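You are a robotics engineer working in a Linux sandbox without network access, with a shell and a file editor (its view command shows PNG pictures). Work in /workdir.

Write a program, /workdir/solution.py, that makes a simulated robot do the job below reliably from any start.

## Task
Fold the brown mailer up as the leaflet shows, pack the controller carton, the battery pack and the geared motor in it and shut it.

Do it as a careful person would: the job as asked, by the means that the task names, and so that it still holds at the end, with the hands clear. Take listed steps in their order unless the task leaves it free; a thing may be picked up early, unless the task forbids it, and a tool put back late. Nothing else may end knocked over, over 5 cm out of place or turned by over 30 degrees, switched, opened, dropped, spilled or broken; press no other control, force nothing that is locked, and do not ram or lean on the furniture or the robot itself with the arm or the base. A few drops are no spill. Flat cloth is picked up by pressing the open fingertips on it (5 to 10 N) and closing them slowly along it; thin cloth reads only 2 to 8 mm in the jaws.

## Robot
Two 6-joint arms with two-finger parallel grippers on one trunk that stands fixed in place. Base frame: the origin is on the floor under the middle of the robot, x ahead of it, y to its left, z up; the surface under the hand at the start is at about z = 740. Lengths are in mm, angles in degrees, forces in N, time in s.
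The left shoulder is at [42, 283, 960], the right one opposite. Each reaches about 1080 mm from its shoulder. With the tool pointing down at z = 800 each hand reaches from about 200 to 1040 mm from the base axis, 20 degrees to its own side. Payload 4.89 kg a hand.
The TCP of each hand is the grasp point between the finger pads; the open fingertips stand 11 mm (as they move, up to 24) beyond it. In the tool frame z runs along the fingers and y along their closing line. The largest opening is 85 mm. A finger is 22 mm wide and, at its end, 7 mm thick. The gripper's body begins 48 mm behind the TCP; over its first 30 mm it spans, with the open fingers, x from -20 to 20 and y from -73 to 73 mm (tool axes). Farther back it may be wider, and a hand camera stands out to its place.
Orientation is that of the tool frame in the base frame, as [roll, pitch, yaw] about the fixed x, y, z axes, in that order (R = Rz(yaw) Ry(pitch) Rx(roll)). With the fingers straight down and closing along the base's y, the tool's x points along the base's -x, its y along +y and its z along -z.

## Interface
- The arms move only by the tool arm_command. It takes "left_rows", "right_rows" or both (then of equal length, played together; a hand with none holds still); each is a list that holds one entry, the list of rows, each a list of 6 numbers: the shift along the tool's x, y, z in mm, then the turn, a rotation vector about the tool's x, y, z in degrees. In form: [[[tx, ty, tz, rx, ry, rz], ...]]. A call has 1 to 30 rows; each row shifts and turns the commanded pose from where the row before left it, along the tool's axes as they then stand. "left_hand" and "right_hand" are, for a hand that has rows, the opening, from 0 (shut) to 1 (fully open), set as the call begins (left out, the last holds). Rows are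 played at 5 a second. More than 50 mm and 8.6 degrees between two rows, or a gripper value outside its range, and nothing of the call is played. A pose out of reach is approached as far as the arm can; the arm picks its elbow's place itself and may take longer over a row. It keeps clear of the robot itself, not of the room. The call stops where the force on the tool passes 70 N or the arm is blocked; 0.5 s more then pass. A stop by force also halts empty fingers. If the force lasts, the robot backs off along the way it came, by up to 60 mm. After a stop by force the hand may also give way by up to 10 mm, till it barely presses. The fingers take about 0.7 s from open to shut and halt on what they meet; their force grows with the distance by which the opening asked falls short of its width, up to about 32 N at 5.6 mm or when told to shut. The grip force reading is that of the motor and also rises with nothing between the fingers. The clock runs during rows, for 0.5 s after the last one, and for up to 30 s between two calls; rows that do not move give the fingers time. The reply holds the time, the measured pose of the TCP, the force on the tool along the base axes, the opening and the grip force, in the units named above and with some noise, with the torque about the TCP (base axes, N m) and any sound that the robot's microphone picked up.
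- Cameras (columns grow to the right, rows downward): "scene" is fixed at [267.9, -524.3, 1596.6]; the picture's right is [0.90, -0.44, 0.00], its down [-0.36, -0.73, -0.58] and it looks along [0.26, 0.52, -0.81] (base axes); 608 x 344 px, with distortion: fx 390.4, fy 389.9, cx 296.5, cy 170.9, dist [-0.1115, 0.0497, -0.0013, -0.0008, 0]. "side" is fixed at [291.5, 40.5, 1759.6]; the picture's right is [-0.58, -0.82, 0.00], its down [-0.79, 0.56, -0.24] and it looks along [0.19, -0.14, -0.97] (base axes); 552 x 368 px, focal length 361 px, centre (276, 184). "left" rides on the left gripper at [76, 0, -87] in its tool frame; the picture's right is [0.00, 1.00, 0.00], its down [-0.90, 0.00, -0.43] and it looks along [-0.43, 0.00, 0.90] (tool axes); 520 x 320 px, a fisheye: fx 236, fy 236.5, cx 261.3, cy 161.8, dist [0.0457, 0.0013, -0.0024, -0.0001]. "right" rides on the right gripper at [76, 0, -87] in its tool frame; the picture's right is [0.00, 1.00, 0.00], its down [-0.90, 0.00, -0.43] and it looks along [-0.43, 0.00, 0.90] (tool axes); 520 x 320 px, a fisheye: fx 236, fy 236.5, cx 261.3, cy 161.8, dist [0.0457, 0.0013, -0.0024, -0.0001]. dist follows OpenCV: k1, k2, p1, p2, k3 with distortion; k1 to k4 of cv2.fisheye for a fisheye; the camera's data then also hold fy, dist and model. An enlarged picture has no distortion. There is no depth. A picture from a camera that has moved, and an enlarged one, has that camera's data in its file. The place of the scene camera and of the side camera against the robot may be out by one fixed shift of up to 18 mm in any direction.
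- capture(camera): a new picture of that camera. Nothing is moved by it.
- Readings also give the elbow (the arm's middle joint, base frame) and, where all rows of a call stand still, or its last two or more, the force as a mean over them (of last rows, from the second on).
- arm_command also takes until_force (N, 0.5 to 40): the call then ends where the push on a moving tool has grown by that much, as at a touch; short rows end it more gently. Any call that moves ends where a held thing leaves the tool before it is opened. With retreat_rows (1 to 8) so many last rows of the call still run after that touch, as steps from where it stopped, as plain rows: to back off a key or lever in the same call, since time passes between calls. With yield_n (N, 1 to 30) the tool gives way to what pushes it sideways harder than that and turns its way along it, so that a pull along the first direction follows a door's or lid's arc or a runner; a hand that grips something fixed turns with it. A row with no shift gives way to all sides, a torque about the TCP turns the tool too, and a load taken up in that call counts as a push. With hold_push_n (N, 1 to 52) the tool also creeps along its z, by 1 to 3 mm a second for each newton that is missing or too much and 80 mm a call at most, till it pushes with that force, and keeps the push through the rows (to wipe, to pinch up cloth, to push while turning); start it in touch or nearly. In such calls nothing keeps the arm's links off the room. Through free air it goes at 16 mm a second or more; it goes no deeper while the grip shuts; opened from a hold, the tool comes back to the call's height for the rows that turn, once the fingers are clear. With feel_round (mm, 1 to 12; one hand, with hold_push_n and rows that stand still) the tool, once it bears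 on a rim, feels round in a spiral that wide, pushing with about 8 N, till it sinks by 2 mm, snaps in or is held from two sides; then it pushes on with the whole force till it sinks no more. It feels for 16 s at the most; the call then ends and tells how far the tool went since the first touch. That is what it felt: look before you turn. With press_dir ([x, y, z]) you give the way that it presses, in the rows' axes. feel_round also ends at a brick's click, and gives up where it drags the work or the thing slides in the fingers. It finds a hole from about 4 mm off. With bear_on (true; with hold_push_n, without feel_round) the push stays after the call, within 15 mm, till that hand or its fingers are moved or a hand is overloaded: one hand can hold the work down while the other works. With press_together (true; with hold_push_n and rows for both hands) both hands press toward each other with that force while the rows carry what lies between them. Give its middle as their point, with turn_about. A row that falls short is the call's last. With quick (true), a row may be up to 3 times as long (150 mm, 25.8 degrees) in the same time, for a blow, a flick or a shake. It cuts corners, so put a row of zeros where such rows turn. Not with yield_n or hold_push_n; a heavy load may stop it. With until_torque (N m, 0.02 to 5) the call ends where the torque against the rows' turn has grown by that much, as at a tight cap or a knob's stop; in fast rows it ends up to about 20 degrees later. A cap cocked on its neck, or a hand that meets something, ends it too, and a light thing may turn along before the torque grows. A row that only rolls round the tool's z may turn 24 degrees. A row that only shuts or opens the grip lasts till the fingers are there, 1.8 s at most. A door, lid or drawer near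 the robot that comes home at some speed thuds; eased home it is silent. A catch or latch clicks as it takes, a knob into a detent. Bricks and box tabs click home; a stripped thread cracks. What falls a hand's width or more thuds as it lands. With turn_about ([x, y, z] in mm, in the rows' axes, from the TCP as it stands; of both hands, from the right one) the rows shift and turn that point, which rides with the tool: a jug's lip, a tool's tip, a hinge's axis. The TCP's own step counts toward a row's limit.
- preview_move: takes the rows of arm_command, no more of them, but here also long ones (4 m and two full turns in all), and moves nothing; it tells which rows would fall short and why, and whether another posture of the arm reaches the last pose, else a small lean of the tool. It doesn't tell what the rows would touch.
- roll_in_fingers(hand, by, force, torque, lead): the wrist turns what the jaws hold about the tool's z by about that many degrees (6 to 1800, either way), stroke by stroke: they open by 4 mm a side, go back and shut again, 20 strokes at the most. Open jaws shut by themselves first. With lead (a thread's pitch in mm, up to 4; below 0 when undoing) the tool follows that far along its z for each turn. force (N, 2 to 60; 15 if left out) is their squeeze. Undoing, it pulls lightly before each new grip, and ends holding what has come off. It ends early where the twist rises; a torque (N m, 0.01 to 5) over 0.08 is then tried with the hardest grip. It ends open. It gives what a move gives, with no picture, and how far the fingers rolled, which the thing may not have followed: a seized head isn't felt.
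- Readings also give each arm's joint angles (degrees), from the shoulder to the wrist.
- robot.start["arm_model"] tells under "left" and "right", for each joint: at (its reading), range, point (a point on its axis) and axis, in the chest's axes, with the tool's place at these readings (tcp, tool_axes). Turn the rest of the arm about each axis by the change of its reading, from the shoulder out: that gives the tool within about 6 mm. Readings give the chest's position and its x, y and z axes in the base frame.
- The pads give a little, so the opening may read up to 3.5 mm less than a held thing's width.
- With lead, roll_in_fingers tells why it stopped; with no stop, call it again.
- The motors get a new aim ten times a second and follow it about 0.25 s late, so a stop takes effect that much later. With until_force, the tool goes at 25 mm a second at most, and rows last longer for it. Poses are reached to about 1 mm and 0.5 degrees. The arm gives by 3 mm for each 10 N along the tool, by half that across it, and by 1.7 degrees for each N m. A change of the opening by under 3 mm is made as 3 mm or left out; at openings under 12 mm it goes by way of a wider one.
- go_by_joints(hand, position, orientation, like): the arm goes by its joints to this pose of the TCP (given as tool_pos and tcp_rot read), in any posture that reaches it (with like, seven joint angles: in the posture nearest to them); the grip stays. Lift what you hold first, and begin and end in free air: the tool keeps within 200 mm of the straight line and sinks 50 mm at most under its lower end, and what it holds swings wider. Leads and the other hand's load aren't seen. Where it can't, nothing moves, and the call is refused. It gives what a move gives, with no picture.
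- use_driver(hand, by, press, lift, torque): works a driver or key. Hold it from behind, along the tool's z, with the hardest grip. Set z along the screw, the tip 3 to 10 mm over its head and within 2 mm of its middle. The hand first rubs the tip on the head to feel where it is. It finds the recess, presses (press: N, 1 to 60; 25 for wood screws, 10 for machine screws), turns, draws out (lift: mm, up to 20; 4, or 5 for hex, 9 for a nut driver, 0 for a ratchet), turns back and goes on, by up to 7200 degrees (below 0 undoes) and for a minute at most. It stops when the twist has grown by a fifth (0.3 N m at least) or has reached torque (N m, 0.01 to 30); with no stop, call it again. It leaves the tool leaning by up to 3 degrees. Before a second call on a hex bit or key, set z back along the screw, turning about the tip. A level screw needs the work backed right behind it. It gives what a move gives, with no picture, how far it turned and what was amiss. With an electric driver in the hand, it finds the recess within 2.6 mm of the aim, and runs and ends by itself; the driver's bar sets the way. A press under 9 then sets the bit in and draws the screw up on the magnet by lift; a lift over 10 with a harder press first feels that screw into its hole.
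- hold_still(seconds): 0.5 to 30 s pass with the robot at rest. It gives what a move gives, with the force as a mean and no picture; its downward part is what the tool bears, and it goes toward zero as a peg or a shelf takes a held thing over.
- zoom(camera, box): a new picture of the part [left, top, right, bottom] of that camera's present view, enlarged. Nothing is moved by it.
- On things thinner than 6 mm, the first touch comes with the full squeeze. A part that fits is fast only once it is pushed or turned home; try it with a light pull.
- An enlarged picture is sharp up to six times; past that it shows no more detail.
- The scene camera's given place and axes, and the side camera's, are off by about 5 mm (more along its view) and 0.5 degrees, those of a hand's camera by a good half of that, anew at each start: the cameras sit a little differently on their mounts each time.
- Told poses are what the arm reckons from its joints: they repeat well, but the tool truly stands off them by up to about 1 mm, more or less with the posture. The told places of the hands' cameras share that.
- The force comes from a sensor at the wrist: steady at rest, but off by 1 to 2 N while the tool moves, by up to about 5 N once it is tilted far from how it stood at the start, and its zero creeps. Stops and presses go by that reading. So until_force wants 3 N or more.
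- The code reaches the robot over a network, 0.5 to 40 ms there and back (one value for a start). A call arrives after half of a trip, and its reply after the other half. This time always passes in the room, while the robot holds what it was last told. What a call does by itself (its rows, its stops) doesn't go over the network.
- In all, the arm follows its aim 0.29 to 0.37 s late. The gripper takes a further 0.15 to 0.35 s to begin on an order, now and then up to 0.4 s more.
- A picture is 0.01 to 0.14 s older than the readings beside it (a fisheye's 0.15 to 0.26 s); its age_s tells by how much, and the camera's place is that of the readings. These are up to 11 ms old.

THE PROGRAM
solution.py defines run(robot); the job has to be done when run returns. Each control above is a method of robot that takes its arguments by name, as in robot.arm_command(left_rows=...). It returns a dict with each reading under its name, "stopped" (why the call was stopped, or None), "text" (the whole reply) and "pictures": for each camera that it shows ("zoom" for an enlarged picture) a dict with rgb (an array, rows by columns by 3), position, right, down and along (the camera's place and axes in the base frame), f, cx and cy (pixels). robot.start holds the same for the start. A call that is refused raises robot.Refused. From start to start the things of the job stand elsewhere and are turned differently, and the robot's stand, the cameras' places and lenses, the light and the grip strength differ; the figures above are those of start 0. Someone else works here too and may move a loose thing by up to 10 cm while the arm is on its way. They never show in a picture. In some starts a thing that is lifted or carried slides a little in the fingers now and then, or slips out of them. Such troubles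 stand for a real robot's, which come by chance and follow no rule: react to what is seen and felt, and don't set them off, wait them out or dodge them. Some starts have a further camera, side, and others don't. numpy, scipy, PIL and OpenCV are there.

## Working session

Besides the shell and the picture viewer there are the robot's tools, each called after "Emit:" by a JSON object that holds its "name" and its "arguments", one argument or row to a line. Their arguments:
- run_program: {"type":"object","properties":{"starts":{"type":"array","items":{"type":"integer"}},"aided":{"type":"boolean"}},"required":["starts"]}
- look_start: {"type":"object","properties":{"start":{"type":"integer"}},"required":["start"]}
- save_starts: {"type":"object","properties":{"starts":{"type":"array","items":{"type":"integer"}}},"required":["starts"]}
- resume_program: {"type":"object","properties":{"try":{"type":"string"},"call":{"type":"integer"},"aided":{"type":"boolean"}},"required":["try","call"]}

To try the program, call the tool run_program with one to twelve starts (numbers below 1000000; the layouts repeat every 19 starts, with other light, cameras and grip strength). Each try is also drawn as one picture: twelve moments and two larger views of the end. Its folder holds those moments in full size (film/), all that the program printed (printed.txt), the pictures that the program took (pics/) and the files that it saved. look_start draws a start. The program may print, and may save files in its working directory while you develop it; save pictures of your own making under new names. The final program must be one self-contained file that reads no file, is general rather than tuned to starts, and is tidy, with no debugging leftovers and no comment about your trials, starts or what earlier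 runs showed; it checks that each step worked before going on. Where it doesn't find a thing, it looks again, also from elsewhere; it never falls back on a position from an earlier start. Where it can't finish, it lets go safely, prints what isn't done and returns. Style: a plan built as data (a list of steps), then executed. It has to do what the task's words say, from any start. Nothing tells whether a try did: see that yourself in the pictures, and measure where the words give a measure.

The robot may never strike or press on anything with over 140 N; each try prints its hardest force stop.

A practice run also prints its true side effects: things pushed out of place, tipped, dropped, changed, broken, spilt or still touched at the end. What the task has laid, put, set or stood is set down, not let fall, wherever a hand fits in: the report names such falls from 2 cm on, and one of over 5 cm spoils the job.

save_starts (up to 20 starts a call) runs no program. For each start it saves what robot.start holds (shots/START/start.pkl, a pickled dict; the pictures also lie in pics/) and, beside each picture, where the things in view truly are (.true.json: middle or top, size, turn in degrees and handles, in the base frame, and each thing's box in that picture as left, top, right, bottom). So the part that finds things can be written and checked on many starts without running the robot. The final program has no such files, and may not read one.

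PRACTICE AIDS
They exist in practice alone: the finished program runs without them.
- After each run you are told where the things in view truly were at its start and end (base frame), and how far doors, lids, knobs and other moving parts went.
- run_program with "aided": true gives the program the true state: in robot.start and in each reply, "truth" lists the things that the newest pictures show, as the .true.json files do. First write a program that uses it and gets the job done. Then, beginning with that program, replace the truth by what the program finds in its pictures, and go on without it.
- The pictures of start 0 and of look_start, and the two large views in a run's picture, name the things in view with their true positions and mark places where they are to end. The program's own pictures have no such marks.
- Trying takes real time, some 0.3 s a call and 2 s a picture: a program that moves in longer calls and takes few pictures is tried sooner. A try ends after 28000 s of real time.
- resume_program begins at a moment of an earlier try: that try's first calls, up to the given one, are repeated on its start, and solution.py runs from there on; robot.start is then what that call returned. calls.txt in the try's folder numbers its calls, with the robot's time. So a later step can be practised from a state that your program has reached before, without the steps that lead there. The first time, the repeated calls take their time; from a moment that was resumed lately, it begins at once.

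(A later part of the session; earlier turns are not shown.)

```bash
cd /workdir && cat src/d_job.py; cat dev/build.sh dev/rep.sh
```

```text
# ---------------------------------------------------------------- the job

LOOKOUT = tip((0, 160, 310), tool(-90, 0, 22))
ABOVE = pose([20, 165, 350], tool())
HIGH = pose([0, 190, 470], tool(0, 4))


class Job:
    """What is known of the mailer and the parts, and the looks that keep it up to date."""

    def __init__(self, robot):
        self.rig = Rig(robot)
        self.state = np.zeros(31)
        self.expected = dict.fromkeys(FOLDS, (0, 15))
        self.places = {}
        self.parts = {}
        self.carried = None
        self.attempt = 0

    @property
    def mailer(self):
        return on_table(*self.state[PLACE])

    @property
    def folds(self):
        return dict(zip(FOLDS, self.state[ANGLES]))

    @property
    def lid_opening(self):
        return 180 - self.folds["back wall"] - self.folds["lid"]

    def choose_places(self):
        """Where to slide the mailer: first clear of what stands behind it, then where both hands reach all round."""
        x, y, yaw = flat(self.mailer)
        table_front = apply(self.mailer, [(-121, 112, 0), (-121, -112, 0), (-54, 227, 0), (-54, -227, 0)])[:, 0].min()
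        x, y = x - np.clip((x - 330) / 4, 30, 80), np.clip(0.8 * y, -110, 110)
        work_x = max(np.clip(x, 440, 540), table_front + 55)
        leeway = np.clip(1.1 * (610 - work_x), 20, 90)
        self.places = {"found": self.mailer,
                       "drawn back": on_table(x, y, np.clip(yaw, -18, 18)),
                       "between the hands": on_table(work_x, np.clip(y, -leeway, leeway), 0)}

    def in_the_way(self, place):
        """Whether a part that lies there would touch the mailer, or be awkward to reach behind it."""
        found, drawn, work = map(flat, self.places.values())
        for start, end, length in ((found, drawn, 340), (drawn, work, 290)):
            for share in np.linspace(0.1, 1, 10):
                x, y, _ = apply(inv(on_table(*start + share * (end - start))), place[:3, 3])
                if -110 < x < 110 and abs(y) < 270 or 0 < x < length and abs(y) < 185:
                    return True
        return False

    def free_spot(self, part):
        here = self.parts[part][:3, 3]
        side = np.sign(apply(inv(self.mailer), here)[1])
        x, y, _ = flat(self.places["between the hands"])
        spots = [on_table(x + dx, y + side * dy, 0) for dx in (-40, 20, 80, 140, 200) for dy in (290, 340, 390, 440)]
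        spots = [spot for spot in spots
                 if not self.in_the_way(spot) and abs((spot - self.places["found"])[1, 3]) < 520
                 and all(np.linalg.norm((spot - at)[:2, 3]) > 110 for other, at in self.parts.items() if other != part)]
        expect(spots, f"there is no room for the {part.name}")
        return min(spots, key=lambda spot: np.linalg.norm(spot[:3, 3] - here))

    def hand_at_front(self):
        """The hand that the front wall is turned to."""
        _, y, yaw = flat(self.mailer)
        return self.rig.hands["right" if yaw + 0.05 * y > 0 else "left"]

    def hand_for(self, part):
        """The hand on the part's side, unless the part lies too close to that arm's shoulder."""
        hand = self.rig.hands["left" if (self.parts[part] - self.mailer)[1, 3] > 0 else "right"]
        return hand.other if too_near(hand, self.parts[part], 290) else hand

    def is_packed(self, part):
        x, y, _ = apply(inv(self.mailer), self.parts[part][:3, 3])
        return abs(x) < 50 and abs(y) < 75

    @property
    def station(self):
        x, y, _ = flat(self.rig.frame)
        return on_table(np.clip(x, 430, 640), np.clip(y, -100, 100), 0)

    def stand_back(self, stance=LOOKOUT, station=None, grip=0):
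        hands, station = self.rig.hands.values(), self.station if station is None else station
        self.rig.move({hand: [hand.beside(station, stance)] * 3 for hand in hands}, dict.fromkeys(hands, grip))

    def look(self, *hands):
        self.rig.wait(0.5)
        names = [hand.name for hand in hands] or self.rig.hands
        return [View(name, self.rig.robot.capture(camera=name)["pictures"][name]) for name in names]

    def look_from(self, stance, station=None):
        self.stand_back(stance, station)
        return self.look()

    def survey(self):
        """Find the flat blank, and learn from it how the two cameras sit on their mounts."""
        for x in (430, 620, 520, 430):
            views = self.look_from(HIGH, on_table(x, 0, 0))
            self.state, agreement = settle_on_card(views, search_table(views, self.state), np.zeros(16), MOUNT_SPREAD)
            if agreement > 0.6:
                self.rig.frame = self.mailer
                views += self.look_from(ABOVE) + self.look_from(LOOKOUT)
                guess = np.r_[self.state[PLACE], np.zeros(28)]
                self.state, agreement = fit_edges(views, self.state, guess, np.r_[30, 30, 15, np.zeros(16), MOUNT_SPREAD])
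                if agreement > 0.85:
                    self.rig.frame = self.mailer
                    self.choose_places()
                    return self.find_parts(PARTS, views[:2])
            self.state[:] = 0
        raise Trouble("the flat mailer is not to be found")

    def see_mailer(self, wanted):
        """Find the mailer with the wanted folds made, half made or not made."""
        before, _ = np.array([self.expected[fold] for fold in FOLDS]).T
        after, slack = np.array([wanted.get(fold, self.expected[fold]) for fold in FOLDS]).T
        for attempt, shift in enumerate(((0, 0, 0), (0, 0, 0), (-40, 0, 50), (0, 0, 0))):
            station = self.station
            views, fits = self.look_from(pose(shift) @ LOOKOUT), []
            for share in (1, 0.5, 0) if wanted else (1,):
                guess = np.r_[flat(self.rig.frame), before + share * (after - before), self.state[19:]]
                spread = np.where((share < 1) & (abs(after - before) > 5), 10, slack / 3 + 3 * (attempt > 1))
                state, agreement = settle_on_card(views, search_table(views, guess) if attempt % 2 else guess, spread)
                fits.append((overlap(views, state) + 30 * (share == 1), agreement, state))
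            _, agreement, state = max(fits, key=lambda fit: fit[0])
            if agreement > 0.7:
                self.state = state
                self.rig.frame = self.mailer
                return
        raise Trouble("the mailer is not to be made out")

    def spot(self, parts, views):
        """Note where these parts are in the pictures. Returns those that are not in them."""
        seen = [sighting for view in views for sighting in sightings(view, self.state[MOUNT[view.name]])]
        for part in parts:
            mine = [(misfit, frame) for which, frame, misfit in seen if which is part]
            if mine:
                self.parts[part] = min(mine, key=lambda sighting: sighting[0])[1]
        return [part for part in parts if all(which is not part for which, _, _ in seen)]

    def find_parts(self, parts, views=()):
        x, y, _ = flat(self.station)
        missing = self.spot(parts, views)
        for dx, dy in ((50, 0), (-20, 110), (-20, -110), (130, 0)):
            if missing:
                missing = self.spot(missing, self.look_from(HIGH, on_table(x + dx, y / 2 + dy, 0)))
        self.stand_back()
        expect(not missing, "not to be found: " + ", ".join(part.name for part in missing))

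    def see_part(self, part, hand):
        """A close look by a hand that is above the part. If it has gone, look for it all over the table."""
        if self.spot([part], self.look(hand)):
            hand.go(raised(hand.pose, 135))
            self.find_parts([part])
            raise Trouble(f"the {part.name} was not below the hand")
        return self.parts[part]

    def let_go(self):
        """Put down or release whatever is held, and draw both hands back along their fingers."""
        for hand in [*self.rig.hands.values()] * 2:
            with suppress(Trouble, self.rig.robot.Refused):
                if hand.pose[2, 3] < 270:
                    hand.relax()
                    if self.carried and self.carried[0] is hand and hand.width > self.carried[1].width - 6:
                        set_down(self)
                    if 1.5 < hand.width < 20:
                        hand.grip(hand.width + 22)
                    back = hand.pose @ pose([0, 0, -70])
                    hand.go(back, mm=25)
                    hand.go(back, back, raised(back, max(0, 280 - back[2, 3])), grip=85, mm=25)
        self.carried = None
        with suppress(Trouble, self.rig.robot.Refused):
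            self.stand_back(grip=85)

    def carry_out(self, step):
        for self.attempt in range(4):
            complaints = []
            try:
                step.action(self, self.rig.hands.get(step.subject, step.subject))
            except (Trouble, self.rig.robot.Refused) as trouble:
                print(f"{step.name}: {trouble}")
                complaints = [] if step.folds else [trouble]
                self.let_go()
            self.see_mailer(step.folds)
            for fold, (angle, slack) in step.folds.items():
                if abs(self.folds[fold] - angle) > slack + 3:
                    complaints.append(fold)
                    print(f"{step.name}: the {fold} stands at {self.folds[fold]:.0f} degrees")
            if not complaints:
                return self.expected.update(step.folds)
        raise Trouble("four attempts have failed")


def ears(side, slack):
    return {f"{side} front ear": (87, slack), f"{side} back ear": (87, slack)}


def locked(side, walls, slack):
    return {f"{side} outer wall": (89.5, 3), f"{side} wall top": (92.5, 3), f"{side} inner wall": (86.5, 3),
            "front wall": (walls, slack), "back wall": (walls, slack), **ears(side, 3)}


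# Each step names the folds that it leaves behind: their angle, and by how much they may be off.
Step = namedtuple("Step", "name action subject folds")
PLAN = [
    Step("fold the front wall up", fold_front_wall, None, {"front wall": (79, 18)}),
    Step("clear the way", make_room, None, {}),
    Step("draw the mailer back", slide_mailer, "drawn back", {}),
    Step("fold the back wall up", fold_back_wall, None, {"back wall": (73, 15), "lid": (12, 24)}),
    Step("slide the mailer between the hands", slide_mailer, "between the hands", {}),
    Step("fold the right ears in", fold_ears, "right", ears("right", 27)),
    Step("fold the left ears in", fold_ears, "left", ears("left", 27)),
    Step("crease the left side", crease_side, "left", {"left outer wall": (42, 15)}),
    Step("lock the left side wall", lock_first_side, "left", {**locked("left", 87, 6), "lid": (-28, 30)}),
    Step("lock the right side wall", lock_second_side, "right", locked("right", 89, 3)),
    Step("pack the controller carton", pack, CARTON, {}),
    Step("pack the battery pack", pack, BATTERY, {}),
    Step("pack the geared motor", pack, MOTOR, {}),
    Step("fold the left wing in", fold_wing, "left", {"left lid wing": (88, 21), "lid": (-17, 30)}),
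    Step("fold the right wing in", fold_wing, "right", {"right lid wing": (88, 21)}),
    Step("fold the tuck flap", fold_tuck_flap, "left", {"tuck flap": (51, 18)}),
    Step("shut the lid", shut_lid, "left", {"lid": (91, 6), "tuck flap": (88, 15), "back wall": (91, 3)}),
]


def run(robot):
    job, remaining = Job(robot), list(PLAN)
    try:
        job.survey()
        while remaining:
            job.carry_out(remaining[0])
            remaining.pop(0)
        print("The mailer is packed and shut.")
    except (Trouble, robot.Refused) as trouble:
        job.let_go()
        print(f"Stopped: {trouble}. Not done: {', '.join(step.name for step in remaining)}.")
#!/bin/bash
# build.sh [shim ...]
cd /workdir; cat src/a_core.py src/b_eyes.py src/c_steps.py src/d_job.py > solution.py
for s in "$@"; do cat dev/$s.py >> solution.py; done
python -m py_compile solution.py
#!/bin/bash
# rep.sh run [pattern]: brief report
for d in /workdir/runs/$1*; do echo "## $(basename $d)"; awk '/^==/{n++; printf "\n%d", n; next} /^!!/{printf " %s", substr($0,1,130); next} /seen/{sub(/.*ERR/,""); gsub(/ +/," "); printf "%s", substr($0,1,70); next} /part /{sub(/ *part [a-z]+ /," "); gsub(/ +/," "); printf "%s;", $0}' $d/log.txt | tr '\n' '|'; echo; done
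```

```bash
cd /workdir && cat src/b_eyes.py; cat dev/shim_log.py dev/shim_eyes.py
```

```text
# ---------------------------------------------------------------- pictures

TABLE_TOP = np.mgrid[250:900:15, -460:461:15, TABLE:TABLE + 1].reshape(3, -1).T
SHUT_FINGERS = np.array([(244, 174), (278, 174), (305, 236), (470, 300), (470, 320), (50, 320), (50, 300), (217, 236)])


def sample(image, pixels):
    pixels = np.asarray(pixels, np.float32)
    return cv2.remap(image, pixels[..., 0], pixels[..., 1], cv2.INTER_LINEAR)


class View:
    """A picture of a hand's camera. Its colours are judged against the colour of the table."""

    def __init__(self, name, picture):
        self.name, self.lens = name, picture
        self.told = pose(picture["position"], np.column_stack([picture[key] for key in ("right", "down", "along")]))
        self.rgb = cv2.GaussianBlur(picture["rgb"].astype(np.float32), (0, 0), 0.6)
        self.usable = np.float32(cv2.GaussianBlur(self.rgb, (0, 0), 1).max(axis=2) > 36)
        self.usable[:2] = self.usable[-2:] = 0
        cv2.fillPoly(self.usable, [SHUT_FINGERS], 0)
        spots = self.project(TABLE_TOP, np.zeros(6))[None]
        colours = sample(cv2.blur(self.rgb, (5, 5)), spots)[sample(self.usable, spots) > 0.9] + 3
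        bright = colours[colours[:, 1] > 0.7 * np.percentile(colours[:, 1], 70)]
        coolest = np.argsort(bright[:, 0] / bright[:, 2])[:len(bright) * 2 // 5]
        self.tint = np.log((self.rgb + 3) / np.median(bright[coolest], axis=0))
        red, green, blue = cv2.split(self.tint)
        self.card = np.clip(np.minimum((red - green) / 0.2, (red - blue) / 0.5), 0, 1)
        self.evidence = cv2.resize((2.5 * self.card - 1.7) * self.usable, None, fx=0.5, fy=0.5, interpolation=cv2.INTER_AREA)

    def project(self, points, mount):
        """The pixels of these points, for a camera that sits on its mount with this shift and turn."""
        x, y, z = apply(inv(self.told @ pose(mount[:3], rot(mount[3:], 1))), points).T
        radius = np.hypot(x, y) + 1e-9
        angle = np.arctan2(radius, z)
        scale = angle * np.polyval([*self.lens["dist"][::-1], 1], angle ** 2) / radius
        return np.column_stack([self.lens["f"] * x * scale + self.lens["cx"], self.lens["fy"] * y * scale + self.lens["cy"]])


# ---------------------------------------------------------------- finding the mailer

def both_halves(half):
    return half + [(x, -y) for x, y in half[::-1]]


def blank():
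    """The panels of the flat mailer: name -> the panel it hangs on, the crease's offset, the outline."""
    panels = {
        "floor": (None, None, both_halves([(-59, 93.2), (59, 93.2)])),
        "front wall": ("floor", -59 * X, both_halves([(-59, 90), (-123.5, 90), (-123.5, 11), (-118, 9), (-113, 3)])),
        "back wall": ("floor", 59 * X, both_halves([(59, 90), (124, 90)])),
        "lid": ("back wall", 124 * X, both_halves([(124, 82), (238.6, 82)])),
        "tuck flap": ("lid", 238.6 * X, both_halves([(238.6, 77), (275, 77), (286, 74), (294, 66), (296.6, 55)]))}
    ear = [(62, 90), (121, 90), (121, 112), (119.5, 120), (106, 145), (62, 145)]
    wing = [(127, 82), (132, 101), (145, 117), (160, 129), (177, 138), (213, 138), (232, 82)]
    tabs = [(42, 227.5), (40, 231.5), (22, 231.5), (20, 227.5), (-20, 227.5), (-22, 231.5), (-40, 231.5), (-42, 227.5)]
    for side, sign in (("left", 1), ("right", -1)):
        for name, parent, outline in (
                ("front ear", "front wall", [(-x, y) for x, y in ear]), ("back ear", "back wall", ear), ("lid wing", "lid", wing),
                ("outer wall", "floor", [(-60, 93.2), (60, 93.2), (60, 158.3), (-60, 158.3)]),
                ("wall top", f"{side} outer wall", [(-57, 158.3), (57, 158.3), (57, 165), (-57, 165)]),
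                ("inner wall", f"{side} wall top", [(-56, 165), (56, 165), (53.5, 227.5), *tabs, (-53.5, 227.5)])):
            panels[f"{side} {name}"] = parent, sign * outline[0][1] * Y, [(x, sign * y) for x, y in outline]
    return panels


def ring(outline):
    corners = np.array([(x, y, 0.0) for x, y in outline])
    return np.concatenate([np.linspace(a, b, 1 + int(np.linalg.norm(b - a) / 7), endpoint=False)
                           for a, b in zip(corners, np.roll(corners, -1, axis=0))])


PANELS = blank()
FOLDS = list(PANELS)[1:]
RINGS = [ring(outline) for _, _, outline in PANELS.values()]
STARTS = np.cumsum([len(points) for points in RINGS])[:-1]
NEXT = np.concatenate([np.roll(indices, -1) for indices in np.split(np.arange(sum(map(len, RINGS))), STARTS)])
CREASES = [(parent, crease, np.cross(crease, Z) / np.linalg.norm(crease)) for parent, crease, _ in list(PANELS.values())[1:]]

# A state is one vector: the mailer's x, y and yaw, the angles of its folds, and the errors of the cameras' mounts.
PLACE, ANGLES, MOUNT = slice(0, 3), slice(3, 19), {"left": slice(19, 25), "right": slice(25, 31)}
MOUNT_SPREAD = [3, 3, 4, 0.35, 0.35, 0.35] * 2
Edges = namedtuple("Edges", "indices face across found clear")


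def outlines(state):
    """Points round the middle plane of every panel, and the steps from there to the panel's face."""
    frames = {"floor": raised(on_table(*state[PLACE]), CARD / 2)}
    for name, (parent, crease, axis), angle in zip(FOLDS, CREASES, state[ANGLES]):
        frames[name] = frames[parent] @ hinge(crease, axis, angle)
    points = np.concatenate([apply(T, points) for T, points in zip(frames.values(), RINGS)])
    normals = np.repeat([T[:3, 2] for T in frames.values()], list(map(len, RINGS)), axis=0)
    return points, normals * CARD / 2


def silhouette(pixels, shape):
    mask = np.zeros(shape, np.uint8)
    for polygon in np.split(np.int32(pixels * 16), STARTS):
        cv2.fillPoly(mask, [polygon], 1, shift=4)
    return mask


def overlap(views, state):
    """Card less other things within the mailer's silhouette."""
    points, _ = outlines(state)
    return sum(view.evidence[silhouette(view.project(points, state[MOUNT[view.name]]) / 2 - 0.25, view.evidence.shape) > 0].sum()
               for view in views)


def climb(views, guess, spread):
    """Change one number of the state at a time while that covers more card. Returns the score and the state."""
    def score(state):
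        return overlap(views, state) - 20 * np.log1p(((state - guess)[ANGLES] / (spread + 0.01)) ** 2).sum()

    changes = np.diag([1, 1, 0.4] + [1.5] * 28)
    shifts, bends = list(changes[PLACE]), list(changes[ANGLES][spread > 2])
    state, best = guess, score(guess)
    for stride, moves in ((24, shifts), (8, shifts), (3, shifts), (8, shifts + bends), (3, shifts + bends)):
        for _ in range(6):
            before = best
            for move in moves:
                for trial in (state + stride * move, state - stride * move):
                    if (value := score(trial)) > best:
                        state, best = trial, value
                        break
            if best < before + 3:
                break
    return best, state


def find_edges(view, state, reach):
    """Where the card really ends, across the silhouette that the state predicts."""
    points, faces = outlines(state)
    mount = state[MOUNT[view.name]]
    corners = view.project(points, mount)
    pixels, across = (corners + corners[NEXT]) / 2, (corners[NEXT] - corners)[:, ::-1] * (1, -1)
    across /= np.linalg.norm(across, axis=1, keepdims=True) + 1e-9
    mask = np.float32(silhouette(3 * corners, 3 * np.array(view.card.shape)))
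    covered = sample(mask, 3 * (pixels[:, None] + across[:, None] * np.array([[-2.2], [-0.7], [0.7], [2.2]]))) @ [1, 1, -1, -1]
    across *= np.sign(covered)[:, None]
    face = np.sign(((view.project(points + faces, mount) - corners) * across).sum(axis=1))

    offsets = np.arange(-reach - 2.5, reach + 2.6, 0.5)
    line = pixels[:, None] + across[:, None] * offsets[:, None]
    shown = (abs(covered) > 1.8) & (sample(view.usable, line).min(axis=1) > 0.5)
    rgb, card, offsets = sample(view.rgb, line), sample(view.card, line), offsets[5:-5]
    strength = np.linalg.norm(rgb[:, 6:-4] - rgb[:, 4:-6], axis=2) * np.clip(card[:, 3:-7] - card[:, 7:-3], 0, 0.5)
    peak = np.argmax(strength / (1 + (offsets / reach) ** 2), axis=1)
    weight = strength ** 2 * (abs(np.arange(len(offsets)) - peak[:, None]) <= 2) + 1e-9
    found = pixels + across * (weight @ offsets / weight.sum(axis=1))[:, None]
    clear = (card[:, :-10] - card[:, 10:])[np.arange(len(peak)), peak] > 0.35
    return Edges(np.flatnonzero(shown), face[shown, None], across[shown], found[shown], clear[shown])


def fit_edges(views, start, guess, spread):
    """Lay the silhouette on the card's edges. Returns the state and the share of the edge that agrees with it."""
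    def misses(change):
        state = guess + change @ free
        points, faces = outlines(state)
        middles, result = (points + points[NEXT]) / 2, []
        for view, edge in zip(views, edges):
            pixels = view.project(middles[edge.indices] + faces[edge.indices] * edge.face, state[MOUNT[view.name]])
            result += [((pixels - edge.found) * edge.across).sum(axis=1)]
        return np.concatenate(result)

    free, change = np.diag(spread)[spread > 0], (start - guess)[spread > 0] / spread[spread > 0]
    for reach in (8, 7, 5, 4, 3, 2.5, 2.5):
        edges = [find_edges(view, guess + change @ free, reach) for view in views]
        miss, clear, unit = misses(change), np.concatenate([edge.clear for edge in edges]), np.eye(len(free))
        slope = np.array([misses(change + 0.01 * step) - miss for step in unit]) / 0.01
        weighted = slope * 0.5 * clear / (1 + (3 * miss / reach) ** 2)
        change = change - np.linalg.solve(weighted @ slope.T + unit, weighted @ miss + change)
    return guess + change @ free, (clear & (abs(misses(change)) < 1.2)).sum() / max(len(clear), 60)


def settle_on_card(views, guess, spread, mounts=(0,) * 12):
    _, start = climb(views, guess, spread)
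    return fit_edges(views, start, np.r_[start[PLACE], guess[3:]], np.r_[30, 30, 15, spread, mounts])


def search_table(views, state):
    """The place on a coarse grid at which a mailer that is folded like this covers the most card."""
    places = np.mgrid[280:800:60, -360:361:60, -60:61:24].reshape(3, -1).T
    return max((np.r_[place, state[3:]] for place in places), key=lambda trial: overlap(views, trial))


# ---------------------------------------------------------------- finding the parts

# Each part is known by one coloured patch on its top. "middle" leads from the patch to the part's middle.
# In the mailer a part is set down at "y" and then pushed sideways until the finger is at "push".
Part = namedtuple("Part", "name width colour patch middle y push")
CARTON = Part("controller carton", 50, lambda r, g, b: (b - r) / 0.8, (72, 17), (0, 16), -15, 10)
BATTERY = Part("battery pack", 33, lambda r, g, b: np.minimum(-g, 1.5) - abs(r - b) - 0.3, (69, 34), (0, 0), 25, 25)
MOTOR = Part("geared motor", 22.5, lambda r, g, b: (np.exp(g) - np.exp(b) - 0.1) / 0.55, (38, 23), (14, 0), 7.5, None)
PARTS = CARTON, BATTERY, MOTOR

MAP_STEP = 1.5
MAP = np.moveaxis(np.mgrid[170:1000:MAP_STEP, -680:680:MAP_STEP, TABLE + 16:TABLE + 17][..., 0], 0, -1)


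def patches(colour, size):
    """Yield the centre, yaw and misfit of each clearly coloured patch of about that size."""
    for level in (0.3, 0.45, 0.6, 0.75, 0.9):
        mask = cv2.morphologyEx(np.uint8(colour > level), cv2.MORPH_CLOSE, np.ones((3, 3)))
        mask = cv2.morphologyEx(mask, cv2.MORPH_OPEN, np.ones((3, 3)))
        for contour in cv2.findContours(mask, cv2.RETR_EXTERNAL, cv2.CHAIN_APPROX_NONE)[0]:
            centre, sides, yaw = cv2.minAreaRect(np.float32(contour[:, 0, ::-1]))
            misfit = abs(np.log((np.sort(sides)[::-1] + 0.5) * MAP_STEP / size)).sum()
            misfit += 2 * max(0, 0.9 - cv2.contourArea(contour) / (np.prod(sides) + 1))
            if misfit < 0.55 and np.percentile(cv2.getRectSubPix(colour, (9, 9), centre[::-1]), 80) > 0.55:
                yield np.array(centre), (yaw + 90 * (sides[0] < sides[1]) + 90) % 180 - 90, misfit


def sightings(view, mount):
    """Yield everything that looks like a part: the part, its frame and its misfit."""
    pixels = view.project(MAP.reshape(-1, 3), mount).reshape(*MAP.shape[:2], 2)
    tint = cv2.split(sample(view.tint, pixels))
    detail = cv2.blur(abs(tint[1] - cv2.blur(tint[1], (7, 7))) * (1 - sample(view.card, pixels)), (9, 9))
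    for part in PARTS:
        for centre, yaw, misfit in patches(part.colour(*tint), part.patch):
            middle = rot(Z, yaw)[:2, :2] @ part.middle / MAP_STEP
            # The print on the carton and the can of the motor tell on which side of the patch the rest lies.
            probe = centre + np.linspace((1.4, -1.4), (2.4, -2.4), 14)[..., None] * middle
            ahead, behind = sample(detail, probe[..., ::-1]).sum(axis=0)
            x, y = MAP[0, 0, :2] + (centre + middle * np.sign(ahead - behind)) * MAP_STEP
            yield part, on_table(x, y, yaw), misfit


# ======================= dev: logging
import sys, pickle, time as _time
np.set_printoptions(precision=1, suppress=True, linewidth=200)
_log = open("log.txt", "w"); _T = {}; _looks = []
def log(*a): print(*a, file=_log, flush=True)
def _truth(r):
    T = {t["name"].replace("brown mailer ", ""): t for t in r.get("truth", [])}
    if T:
        _T.update(T); ex = _frame()[:3, 0] if "brown mailer" in _T else X
        def slope(names, sg):
            v = [np.array(T[n]["axis"]) for n in names if n in T]; v = [x * np.sign(x[2]) for x in v if abs(x[2]) > .2]
            return float(np.mean([math.degrees(math.atan2(x[2], sg * x @ ex)) for x in v])) if v else None
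        for w, sg in (("back", 1), ("front", -1)):
            b = slope([f"left {w} ear", f"right {w} ear"], sg)
            if b is not None and w + " wall" not in T: _T[w + " wall"] = {"now": b}
        b = slope(["left lid wing", "right lid wing"], 1)
        if b is not None and "lid" not in T and "back wall" in _T: _T["lid"] = {"now": b - _T["back wall"]["now"]}
    return T
def _frame():
    m = _T["brown mailer"]; return on_table(*m["centre"][:2], (m["yaw"] + 90 + 90) % 180 - 90)
def _angles(): return {n: t["now"] for n, t in _T.items() if "now" in t}
def _brief(a): return " ".join(f"{''.join(w[0] for w in n.split())}={v:.0f}" for n, v in sorted(a.items()) if abs(v) >= 2)
_play = Rig.play
def _logged(self, paths, grips, options):
    _play(self, paths, grips, options); r = self.reply; T = _truth(r); f = sys._getframe(1)
    while f.f_code.co_name in ("move", "go", "grip", "relax", "pinch", "carry"): f = f.f_back
    self.n = getattr(self, "n", 0) + 1; o = f"{r['time']:.0f} {f.f_code.co_name}:{f.f_lineno}"
    for h in self.hands.values():
        if h in paths or np.linalg.norm(h.force) > 6:
            p = apply(h.pose, (0, 0, tip_length(h.width))); e = (h.pose - h.local(h.aim))[:3, 3]
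            o += " %s(%.0f,%.0f,%.0f)" % (h.name[0].upper() if h in paths else h.name[0], *p) + (" e%.0f,%.0f,%.0f" % tuple(e) if np.abs(e).max() > 1.5 else "")
            o += (" F%.0f,%.0f,%.0f" % tuple(h.force) if np.abs(h.force).max() > 3 else "") + f" w{h.width:.1f}"
    if T and "brown mailer" in _T:
        a = {n: v for n, v in _angles().items() if abs(v - _logged.last.get(n, 0)) >= 2}; _logged.last.update(a)
        o += " | " + " ".join(f"{''.join(w[0] for w in n.split())}={v:.0f}" for n, v in sorted(a.items()))
        d = flat(inv(self.frame) @ _frame())
        if np.abs(d).max() > 1.6 or _T["brown mailer"]["tilt"] > 1: o += " @%.0f,%.0f,%.0f t%d" % (*d, _T["brown mailer"]["tilt"])
    extra = [x[:400 if "reach" in x else 90] for x in r["text"].split("\n") if "reach" in x or not x.startswith(("left", "right", "chest", "time", "stops so"))]
    log(o, *extra)
_logged.last = {}
Rig.play = _logged
_carry_out = Job.carry_out
def _co(self, step):
    log("==", step.name); return _carry_out(self, step)
Job.carry_out = _co
_print = print
def print(*a, **k):
    _print(*a, **k)
    if not k: log("!!", *a)
def _keep(tag, pics, job, **more):
    _looks.append(dict(tag=tag, truth=dict(_T), pics=[dict(p, rgb=cv2.imencode(".png", p["rgb"])[1]) for p in pics], **more))
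    pickle.dump(_looks, open("looks.pkl", "wb"))


# ======================= dev: log what the eyes see
import time as _t
_look = Job.look
def _lk(self, *hands):
    cap = self.rig.robot.capture; pics = []
    class R:
        def capture(s, camera):
            r = cap(camera=camera); _truth(r); pics.append(dict(r["pictures"][camera], name=camera)); return r
        def __getattr__(s, k): return getattr(real, k)
    real = self.rig.robot; self.rig.robot = R()
    try: v = _look(self, *hands)
    finally: self.rig.robot = real
    f = sys._getframe(1)
    while f.f_code.co_name == "look_from": f = f.f_back
    _keep(f.f_code.co_name, pics, self, state=self.state.copy(), expected=dict(self.expected), wanted=f.f_locals.get("wanted"), frame=self.rig.frame); return v
Job.look = _lk
def _after(name):
    real = getattr(Job, name)
    def f(self, *a):
        out = real(self, *a); o = f"   seen {flat(self.mailer)} {_brief(self.folds)}"
        if "brown mailer" in _T:
            A = _angles(); o += f" ERR {flat(inv(_frame()) @ self.mailer)} " + _brief({n: v - A[n] for n, v in self.folds.items() if n in A and abs(v - A[n]) > 4})
        log(o, *([self.state[19:], {p.name[0]: flat(F) for p, F in self.parts.items()}] if name == "survey" else [])); return out
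    setattr(Job, name, f)
_after("see_mailer"); _after("survey")
_see_part = Job.see_part
def _sp(self, part, hand):
    F = _see_part(self, part, hand); t = _T.get(part.name)
    log("   part", part.name, flat(inv(self.mailer) @ F), *(["ERR", flat(inv(on_table(*t["centre"][:2], (t["yaw"] + 90) % 180 - 90)) @ F), t["centre"][2], t["tilt"]] if t else [])); return F
Job.see_part = _sp
```

```bash
cd /workdir && dev/rep.sh 063; ls runs | tail -12; ls runs/063_start24; cat runs/063_start20/printed.txt
```

```text
## 063_start20
 [ 1.4 -0.3 0.2] [ 0.6 -1.4 -1.7 -0. 0.1 -0.6 2.4 2.4 -3.2 -0.2 0.2 -0|1 [ 1.3 -0.4 -0.1] |2 pack [332.9 168.9 -64.9] ERR [-1.4 1.4 0. ] 749.0 0; [ 1. -0.5 -0.1] |3 [ 0.3 -0.7 0.1] |4 [ 0.5 -0.2 0.6] |5 [0.9 0. 0.3] |6 [ 0.4 -0.2 -0.3] rbe=4|7 [1.1 0.4 0.6] |8 [ 1. 0.8 -0.3] |9 [1.4 0.1 0.6] |10 [ 1.7 -0.2 -0.2] |11 carton [ -23.7 -430.1 -36.7] ERR [1.6 2.2 0.1] 749.0 0; carton [ 4. -46.6 0.2] ERR [3.5 0.3 1. ] 752.0 0; [ 2. -0.1 -0.2] |12 pack [186.4 293.5 0.2] ERR [-0.8 2.8 0. ] 749.0 0; pack [ 8.6 56.7 0.2] ERR [ 0.8 2.5 -1. ] 752.0 0; [ 2. -0. -0.2] |13 !! pack the geared motor: a pose is out of reach [ 2. 0. -0.3]  !! pack the geared motor: a pose is out of reach [ 2. -0.1 -0.2]  !! pack the geared motor: a pose is out of reach [ 1.7 -0.2 -0.3]  !! pack the geared motor: a pose is out of reach [ 1.7 -0. -0.2]  !! Stopped: four attempts have failed. Not done: pack the geared motor, fold the left wing in, fold the right wing in, fold the tu
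## 063_start21
 [0.2 1. 0.7] [ 0.5 -0. -2. -0.2 0.1 -0.6 2.3 -3.1 -5. 0. 0.1 -0.2] {'|1 [0.8 0.7 0.7] |2 motor [290.8 139.7 -96.2] ERR [1.2 1.6 0.5] 749.0 0; [0.7 0.5 0.7] |3 [0.3 0.6 0.2] |4 [-0.5 1.6 -0.2] lfe=4|5 [1.2 2.1 0.3] |6 [1.3 1.6 0.6] |7 [1.1 1.2 0.6] lbe=6 lfe=5|8 [ 0.9 0.8 -0.1] lbe=5 lfe=4|9 [ 1.1 0.6 -0.3] |10 [0.6 0.6 0.1] |11 carton [ 163.1 -351.2 5.9] ERR [3. 3.5 0. ] 749.0 0; !! pack the controller carton: the controller carton is not in the jaws [0.5 0.9 0.1]  carton [ 102.2 -364. 6.6] ERR [ 2.7 2.7 -0.3] 749.0 0; carton [ 102.7 -363.9 6.2] ERR [ 3.2 2.8 -0.7] 749.0 0; carton [ 2.9 -45.9 -0.1] ERR [3.5 2.1 1. ] 752.0 0; [0.4 0.7 0.2] |12 pack [ 46.8 450.6 35.9] ERR [-3.1 2.7 0. ] 749.0 0; pack [ 7.8 56.8 -0.2] ERR [ 0. 2.5 -1. ] 752.0 0; [0.7 0.5 0.1] |13 motor [185.9 291.4 -0.1] ERR [0. 1.2 0. ] 749.0 0; motor [ 4.6 9.7 -0.1] ERR [0.2 2.2 0. ] 752.0 0; [0.5 0.7 0.1] |14 [1. 0.9 0.8] |15 [ 0.4 0.7 -0.1] |16 [ 0.5 0.9 -0.2] |17 [0.7 0.8 0.2]  !! The mailer is packed and shut.
## 063_start23
 [-0.2 -0.1 -0.2] [-0.2 1.8 0.4 0.2 -0. 0.2 1. 2.3 -1.6 0. 0.2 0.1] {'|1 [-0.9 0.4 0.4] |2 pack [325.8 284.3 -60.8] ERR [ 0.9 0.6 -0.4] 749.0 0; motor [186.2 259.5 -12.6] ERR [ 2.8 -0.5 0.7] 749.0 0; [-0.9 0.3 0.4] |3 [-0.2 -0.8 -0.1] |4 [-1. -0.1 0.1] |5 [-0.6 -1.3 0. ] |6 [ 0.1 -1.7 0. ] |7 [-0.5 -0.4 -0. ] lbe=5|8 [ 0.1 -0.9 -0.2] |9 [-0.4 -0.7 -0.3] |10 [ 0.1 -1.3 -0.4] |11 carton [ 91.4 -399.5 -26.1] ERR [ 4.1 -0.6 0.4] 749.0 0; carton [ 4.3 -47.4 0.4] ERR [ 4. -0.6 2. ] 752.0 0; [-0.1 -1.2 -0.4] |12 pack [ 75.4 297.8 0.4] ERR [1.5 0. 0. ] 749.0 0; pack [ 5.2 54.2 0.4] ERR [ 2.5 -0. -1. ] 752.0 0; [ 0. -1.1 -0.5] |13 motor [-45.9 296. 0.5] ERR [ 2.5 -1.8 0. ] 749.0 0; !! pack the geared motor: stopped in row 4 (left hand): the held thing left the tool; the commanded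 pose is now the measured one [-0.1 -1.1 -0.5]  motor [-12.3 209.2 0.5] ERR [ 2.5 -0.8 0. ] 749.0 0; motor [-12.3 210. 0.5] ERR [2.5 0. 0. ] 749.0 0; motor [5.3 6.9 0.5] ERR [ 3.3 -1.2 1. ] 752.0 0; [-0.1 -1.3 -0.4] |14 [-0.2 -1.4 0.5] |15 [-0.4 -0.7 0.3] |16 [-0.2 -0.7 -0. ] |17 [-1.1 -0.3 0.2]  !! The mailer is packed and shut.
## 063_start24
 [-0.2 -1.2 -0.7] [-0.8 1.7 -0. -0.2 0.2 -0.2 2. -1.9 -2.9 0.1 0. 0.2]|1 !! fold the front wall up: stopped in row 2 (right hand): the force on the tool passed its limit at 70 N (the readings are from af [-0.4 -1.1 0.2]  !! fold the front wall up: the front wall stands at 4 degrees [-0.8 -0.7 0.1] |2 pack [-98.8 265.6 86.8] ERR [ 0.2 -1.1 -0. ] 749.0 0; motor [ 96.7 225.6 77.9] ERR [ 1. 0.1 -2. ] 749.0 0; [-0.9 -0.8 0.1] |3 [-0.7 -0.3 -0.2] |4 [-0.8 -0.1 -0.5] |5 [-0.4 -0.5 -0.3] |6 [-0.3 -1. -0.5] |7 [-0.4 -0.8 0.2] |8 [-0.2 -0.1 -0.2] |9 [-0.8 -0.4 -0. ] |10 [-0.3 0. -0.3] liw=-4 lwt=4|11 carton [ -78.2 -316.9 -88.7] ERR [ 2. 0.8 -178. ] 749.0 0; carton [ 9.3 -48.3 -1.7] ERR [ 2. -1.4 -0. ] 752.0 0; [-0.3 0.1 -0.4] liw=-4 lwt=4|12 pack [ 11.4 294.3 1.4] ERR [-0.8 0. 0. ] 749.0 0; pack [ 8.3 53.4 1.4] ERR [2.2 0.2 0. ] 752.0 0; [-0.4 0.2 -0.4] liw=-4 lwt=4|13 motor [132.6 296.3 1.4] ERR [ 1.3 0.2 -1. ] 749.0 0; !! pack the geared motor: stopped in row 4 (left hand): the held thing left the tool; the commanded pose is now the measured one [-0.4 0.2 -0.4] liw=-4 lwt=4 !! pack the geared motor: the geared motor was not below the hand [-0.2 0.2 -0.4] liw=-4 lwt=4 motor [ -7.3 295.2 1.4] ERR [ 1.8 -1.5 1. ] 749.0 0; motor [6.5 6.7 1.4] ERR [ 3.5 -1.2 1. ] 752.0 0; [-0.1 0.3 -0.5] liw=-4 lwt=4|14 [-0.9 0.1 0.2] liw=-5 lwt=4|15 [-0.6 -0.2 -0.4] liw=-5 lwt=4|16 [-0.9 -0.7 -0.5] liw=-5 lwt=5|17 [-0.5 -0.5 -0.6] liw=-6 lwt=5 !! The mailer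 is packed and shut.
059_start27
059_start31
059_start35
060_start23
060_start35
061_start23
061_start35
062_start35
063_start20
063_start21
063_start23
063_start24
calls.txt
film
film.png
log.txt
looks.pkl
pics
printed.txt
solution.py
pack the geared motor: a pose is out of reach
pack the geared motor: a pose is out of reach
pack the geared motor: a pose is out of reach
pack the geared motor: a pose is out of reach
Stopped: four attempts have failed. Not done: pack the geared motor, fold the left wing in, fold the right wing in, fold the tuck flap, shut the lid.
```

```bash
cd /workdir && awk '/^== lock the left/,/^== pack the controller/' runs/063_start24/log.txt | cut -c1-220; echo; awk '/^== lock the left/,/^== lock the right/' runs/063_start23/log.txt | tail -32 | cut -c1-220
```

```text
== lock the left side wall
337 lock_first_side:705 R(1,91,96) w29.9 | 
340 lock_first_side:706 L(4,91,74) w76.2 | 
341 lock_first_side:707 L(5,91,66) e1,1,2 F0,-0,8 w76.8 | bw=73
343 lock_first_side:708 L(3,91,62) e1,1,2 F-0,-0,6 w52.0 | bw=84 fw=89 l=3
345 lock_first_side:709 L(1,91,56) e1,0,3 F-0,1,8 w37.1 | bw=87 l=-1
346 lock_first_side:710 l(1,91,56) e1,0,3 F-0,0,8 w37.1 R(1,91,21) w29.9 | 
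348 lock_first_side:711 l(1,90,56) e1,0,3 F-0,1,8 w37.1 R(1,91,20) w3.1 | rbe=88 rfe=88
349 lock_first_side:712 L(-25,91,140) w36.0 | l=4
351 lock_first_side:713 R(1,90,17) e1,-0,13 F-7,1,31 w3.1 | bw=90 fw=92 rbe=91 rfe=90
354 lean_lid_back:686 L(-4,-14,152) w0.0 r(2,90,17) e1,-0,13 F-6,1,31 w3.1 | 
356 lean_lid_back:687 L(124,-14,128) F-4,-3,1 w0.0 r(2,90,17) e1,-0,13 F-5,1,31 w3.1 | l=-52
361 lean_lid_back:689 L(5,-14,157) w0.0 r(2,90,17) e1,-0,13 F-5,0,31 w3.1 | l=-27 @2,-1,0 t0
364 lock_first_side:717 L(-14,-11,15) w0.0 r(2,90,17) e1,-0,13 F-5,-0,30 w3.1 |  @2,-1,0 t0
366 lock_first_side:718 L(-15,-11,5) e1,1,20 F-13,2,55 w0.0 r(2,90,16) e1,-0,12 F-2,0,28 w3.1 |  @2,-1,0 t0
367 lock_first_side:719 l(-14,-11,5) e1,1,20 F-14,3,56 w0.0 R(2,91,16) w2.7 |  @2,-1,0 t0
368 lock_first_side:725 l(-14,-11,5) e1,1,20 F-14,2,56 w0.0 R(2,91,16) e0,1,-4 F4,-1,-6 w3.1 |  @2,-1,0 t0
369 lock_first_side:725 l(-14,-11,5) e1,1,20 F-14,2,56 w0.0 R(2,91,19) e0,1,-6 F3,-1,-12 w3.1 | fw=90 @2,-1,0 t0
370 lock_first_side:725 l(-14,-11,5) e1,1,20 F-14,2,57 w0.0 R(2,91,22) e0,1,-6 F2,-1,-16 w3.1 | bw=86 fw=87 @2,-1,0 t0
371 lock_first_side:725 l(-14,-11,5) e1,1,20 F-14,2,56 w0.0 R(2,91,22) e0,1,-7 F3,-1,-15 w3.1 |  @2,-1,0 t0
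372 lock_first_side:725 l(-14,-11,5) e1,1,20 F-14,1,57 w0.0 R(2,91,23) e-0,1,-6 F2,-1,-22 w3.1 |  @2,-1,0 t0
373 lock_first_side:726 l(-14,-11,5) e1,1,20 F-13,1,57 w0.0 R(2,91,23) w3.1 |  @2,-1,0 t0
376 lock_first_side:727 L(-9,200,170) w0.0 |  @2,-1,0 t0
378 lock_first_side:729 L(1,256,47) F-3,-3,-1 w55.1 |  @2,-2,0 t0
380 lock_first_side:730 L(1,195,70) F-3,-2,-1 w55.1 | low=52 @2,-2,0 t0
382 wrap_side:643 L(2,85,81) e2,1,0 F-4,-0,-0 w55.1 | lbe=90 lfe=90 liw=14 low=90 lwt=24 @2,-2,0 t0
384 wrap_side:645 L(2,68,51) e2,1,1 w55.1 | liw=19 lwt=92 @2,-3,0 t0
385 wrap_side:647 L(2,73,38) e2,-0,0 w44.5 | liw=38 @2,-1,0 t0
387 wrap_side:647 L(1,79,26) w32.6 | liw=59 @2,-1,0 t0
388 wrap_side:647 L(1,82,17) e2,-0,0 w25.8 | liw=70 rbe=89 @2,-1,0 t0
390 wrap_side:651 L(2,91,18) e2,1,2 F-3,1,8 w9.2 | liw=111 lwt=69 rfe=87 @3,0,0 t0
391 wrap_side:657 L(2,90,18) e2,1,16 F-8,6,42 w9.2 |  @3,0,0 t0
392 wrap_side:657 L(3,90,17) e3,0,19 F-9,6,49 w9.2 | liw=99 lwt=81 @3,0,0 t0 heard: click, click
393 wrap_side:660 L(4,90,17) w9.2 |  @4,0,-1 t0
395 wrap_side:661 L(4,90,18) w29.9 |  @2,0,0 t0
396 wrap_side:662 L(2,90,93) e2,0,-0 w29.9 |  @2,-1,0 t0
398 side_is_seated:675 L(1,89,75) w0.0 |  @2,-1,0 t0
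400 side_is_seated:676 L(1,88,68) e1,-0,11 F-3,1,27 w0.0 | liw=90 lwt=90 @2,-1,0 t0
401 side_is_seated:678 L(1,88,100) w0.0 |  @2,-1,0 t0
403 lock_first_side:732 R(2,92,23) w29.9 | rbe=86 @2,-1,0 t0
404 lock_first_side:733 R(1,92,111) w29.9 |  @2,-1,0 t0
408 stand_back:1026 L(-2,160,310) w0.0 R(3,161,311) w0.0 |  @2,-1,0 t0
   seen [439.2  11.6  -1. ] bw=86 fw=88 lbe=87 lfe=87 liw=86 low=90 lwt=93 l=-26 rbe=87 rfe=87 row=4 ERR [-0.8 -0.4 -0. ] 
== lock the right side wall
413 lock_second_side:742 L(1,91,33) w36.0 | 
415 lock_second_side:743 L(1,91,31) w9.5 | rfe=85
418 get_under_side:621 R(-0,257,76) w55.1 | 
420 get_under_side:622 L(1,102,31) w9.5 |  @-0,7,0 t19
421 get_under_side:623 R(0,227,86) w54.7 |  @-0,7,0 t19
423 get_under_side:624 L(1,91,32) w9.5 R(-1,195,71) w54.7 | riw=7 row=46 rwt=8
424 get_under_side:626 L(1,90,32) e1,0,9 F-5,3,23 w9.5 | 
426 wrap_side:643 l(1,90,31) e1,-0,9 F-5,2,22 w9.5 R(-0,85,82) w55.1 | rbe=90 rfe=90 riw=14 row=90 rwt=25
428 wrap_side:645 l(2,90,31) e1,-0,9 F-6,2,22 w9.5 R(-0,68,52) e-0,1,2 w55.1 | riw=10 rwt=98
429 wrap_side:647 l(2,90,31) e1,-0,9 F-5,2,24 w9.5 R(0,73,40) e0,0,2 F1,-3,1 w44.5 | riw=27
430 wrap_side:647 l(2,90,31) e1,-0,9 F-5,2,23 w9.5 R(-0,79,28) w32.6 | riw=50
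431 wrap_side:647 l(2,90,31) e1,-0,9 F-3,1,20 w9.5 R(0,82,20) e0,-1,3 w25.8 | riw=60
433 wrap_side:651 l(3,88,31) e2,-1,9 F-2,-4,21 w9.5 R(1,92,20) e1,2,4 F0,1,8 w9.2 | riw=109 rwt=71
434 wrap_side:657 l(3,88,31) e2,-1,9 F-0,-4,21 w9.5 R(1,91,20) e1,1,18 F-9,7,44 w9.2 | 
435 wrap_side:657 l(3,89,31) e2,-1,8 F-1,-3,22 w9.5 R(1,91,19) e1,1,21 F-10,9,52 w9.2 | riw=98 rwt=82 heard: click, click
436 wrap_side:660 l(3,89,31) e2,-1,8 F-1,-5,16 w9.5 R(1,91,19) F-0,-5,-1 w9.2 | bw=88 @2,-2,0 t0
439 wrap_side:661 l(3,89,31) e2,-1,8 F-2,-3,21 w9.5 R(1,92,20) w29.9 | riw=96 @2,-2,0 t1
440 wrap_side:662 l(3,89,31) e3,-1,8 F-2,-3,20 w9.5 R(-0,91,94) w29.9 |  @2,-2,0 t1
441 side_is_seated:675 l(3,89,31) e3,-1,8 F-2,-3,21 w9.5 R(0,89,76) w0.0 |  @2,-2,0 t0
443 side_is_seated:676 l(3,89,31) e3,-1,8 F-0,-3,21 w9.5 R(0,87,67) e0,-0,10 F-4,-1,25 w0.0 | riw=86 rwt=94 @2,-2,0 t0
444 side_is_seated:678 l(3,89,31) e3,-1,8 F-1,-2,20 w9.5 R(0,89,101) w0.0 |  @2,-2,0 t0
445 lock_second_side:746 L(4,89,31) w9.5 |  @3,-2,0 t0
447 lock_second_side:747 L(4,89,32) w36.4 |  @3,-2,0 t0
448 lock_second_side:748 L(2,91,111) e2,1,-0 w36.4 |  @3,-2,0 t0
451 stand_back:1026 L(-2,160,310) w0.0 R(2,160,310) w0.0 |  @3,-2,0 t0
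   seen [441.7  10.   -1.3] bw=89 fw=90 lbe=87 lfe=87 liw=86 low=90 lwt=93 l=-26 rbe=87 rfe=87 riw=86 row=89 rwt=93 ERR [-0.3  0.  -0.3] liw=-4 lwt=4
== pack the controller carton

340 lean_lid_back:687 L(125,-15,128) w0.0 r(2,90,16) e1,-0,12 F-8,-1,32 w3.2 | l=-54
346 lean_lid_back:689 L(4,-14,156) w0.0 r(2,90,16) e1,-0,12 F-4,0,32 w3.2 | l=-28 @2,-0,0 t0
349 lock_first_side:717 L(-14,-11,15) w0.0 r(2,90,16) e1,-0,12 F-4,0,32 w3.2 | lbe=88 @2,-0,0 t0
351 lock_first_side:718 L(-15,-11,5) e0,1,20 F-11,8,50 w0.0 r(2,90,16) e1,-0,12 F-2,1,31 w3.2 |  @2,-0,0 t0
352 lock_first_side:719 l(-15,-11,5) e0,1,20 F-11,8,51 w0.0 R(2,90,16) w3.2 |  @2,-0,0 t0
353 lock_first_side:725 l(-15,-11,5) e0,1,20 F-12,9,52 w0.0 R(2,91,16) e0,0,-4 F5,-2,-5 w3.2 |  @2,-0,0 t0
354 lock_first_side:725 l(-15,-11,5) e1,0,20 F-12,8,51 w0.0 R(2,91,20) e-0,1,-4 F4,-1,-7 w3.2 | bw=89 fw=88 lbe=86 @2,-0,0 t0
355 lock_first_side:725 l(-15,-11,5) e1,0,20 F-9,7,51 w0.0 R(1,91,22) e-0,1,-4 F4,-0,-14 w3.2 | bw=87 fw=86 @2,-0,0 t0
356 lock_first_side:726 l(-15,-11,5) e1,0,20 F-8,7,51 w0.0 R(1,91,22) F1,-1,-3 w3.2 |  @2,-0,0 t0
360 lock_first_side:727 L(-9,200,169) w0.0 |  @2,-1,0 t0
361 lock_first_side:729 L(0,256,46) w55.1 |  @2,-1,0 t0
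363 lock_first_side:730 L(1,194,69) w55.1 | low=52 @2,-1,0 t0
365 wrap_side:643 L(1,84,81) F2,6,0 w55.1 | lbe=90 lfe=90 liw=14 low=90 lwt=24 @1,-2,0 t0
367 wrap_side:645 L(1,67,50) w55.1 | liw=11 lwt=99 @2,-2,0 t0
368 wrap_side:647 L(1,72,39) w44.6 | liw=29 @2,-1,0 t0
370 wrap_side:647 L(1,79,26) w32.0 | liw=52 @2,-1,0 t0
371 wrap_side:647 L(1,81,18) F1,-3,6 w26.6 | liw=61 @2,-1,0 t0
373 wrap_side:651 L(1,88,19) e1,-1,3 F-1,0,8 w19.4 | liw=87 lwt=82 rbe=86 rfe=86 @2,3,0 t0
374 wrap_side:651 L(1,89,19) e1,-1,3 F-1,2,8 w18.4 | liw=91 lwt=79 @2,3,0 t0
376 wrap_side:651 L(2,90,19) e2,-0,3 F1,3,8 w9.4 | liw=110 lwt=70 rbe=88 rfe=88 @2,-0,0 t0
378 wrap_side:657 L(2,90,18) e2,-0,16 F-6,6,40 w9.4 | liw=100 lwt=81 @2,-0,0 t0 heard: click, click
379 wrap_side:660 L(2,90,18) w9.4 |  @2,-0,0 t0
382 wrap_side:661 L(2,90,18) w30.2 |  @2,-0,0 t0
383 wrap_side:662 L(1,90,93) w30.2 |  @2,-0,0 t0
384 side_is_seated:675 L(1,87,75) w0.0 |  @2,-0,0 t0
387 side_is_seated:676 L(1,86,67) e1,-1,10 F-1,1,24 w0.0 | liw=86 lwt=94 @2,-0,0 t0
388 side_is_seated:678 L(1,87,99) w0.0 |  @2,-0,0 t0
390 lock_first_side:732 R(2,92,23) w29.9 | rbe=86 rfe=85 @2,-1,0 t0
391 lock_first_side:733 R(1,92,111) w29.9 |  @2,-1,0 t0
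394 stand_back:1026 L(0,161,309) w0.0 R(0,161,311) w0.0 |  @2,-1,0 t0
   seen [463.6 -94.7  -0.3] bw=86 fw=88 lbe=87 lfe=87 liw=86 low=90 lwt=93 l=-26 rbe=86 rfe=86 row=6 ERR [-0.4 -0.7 -0.3] 
== lock the right side wall
```

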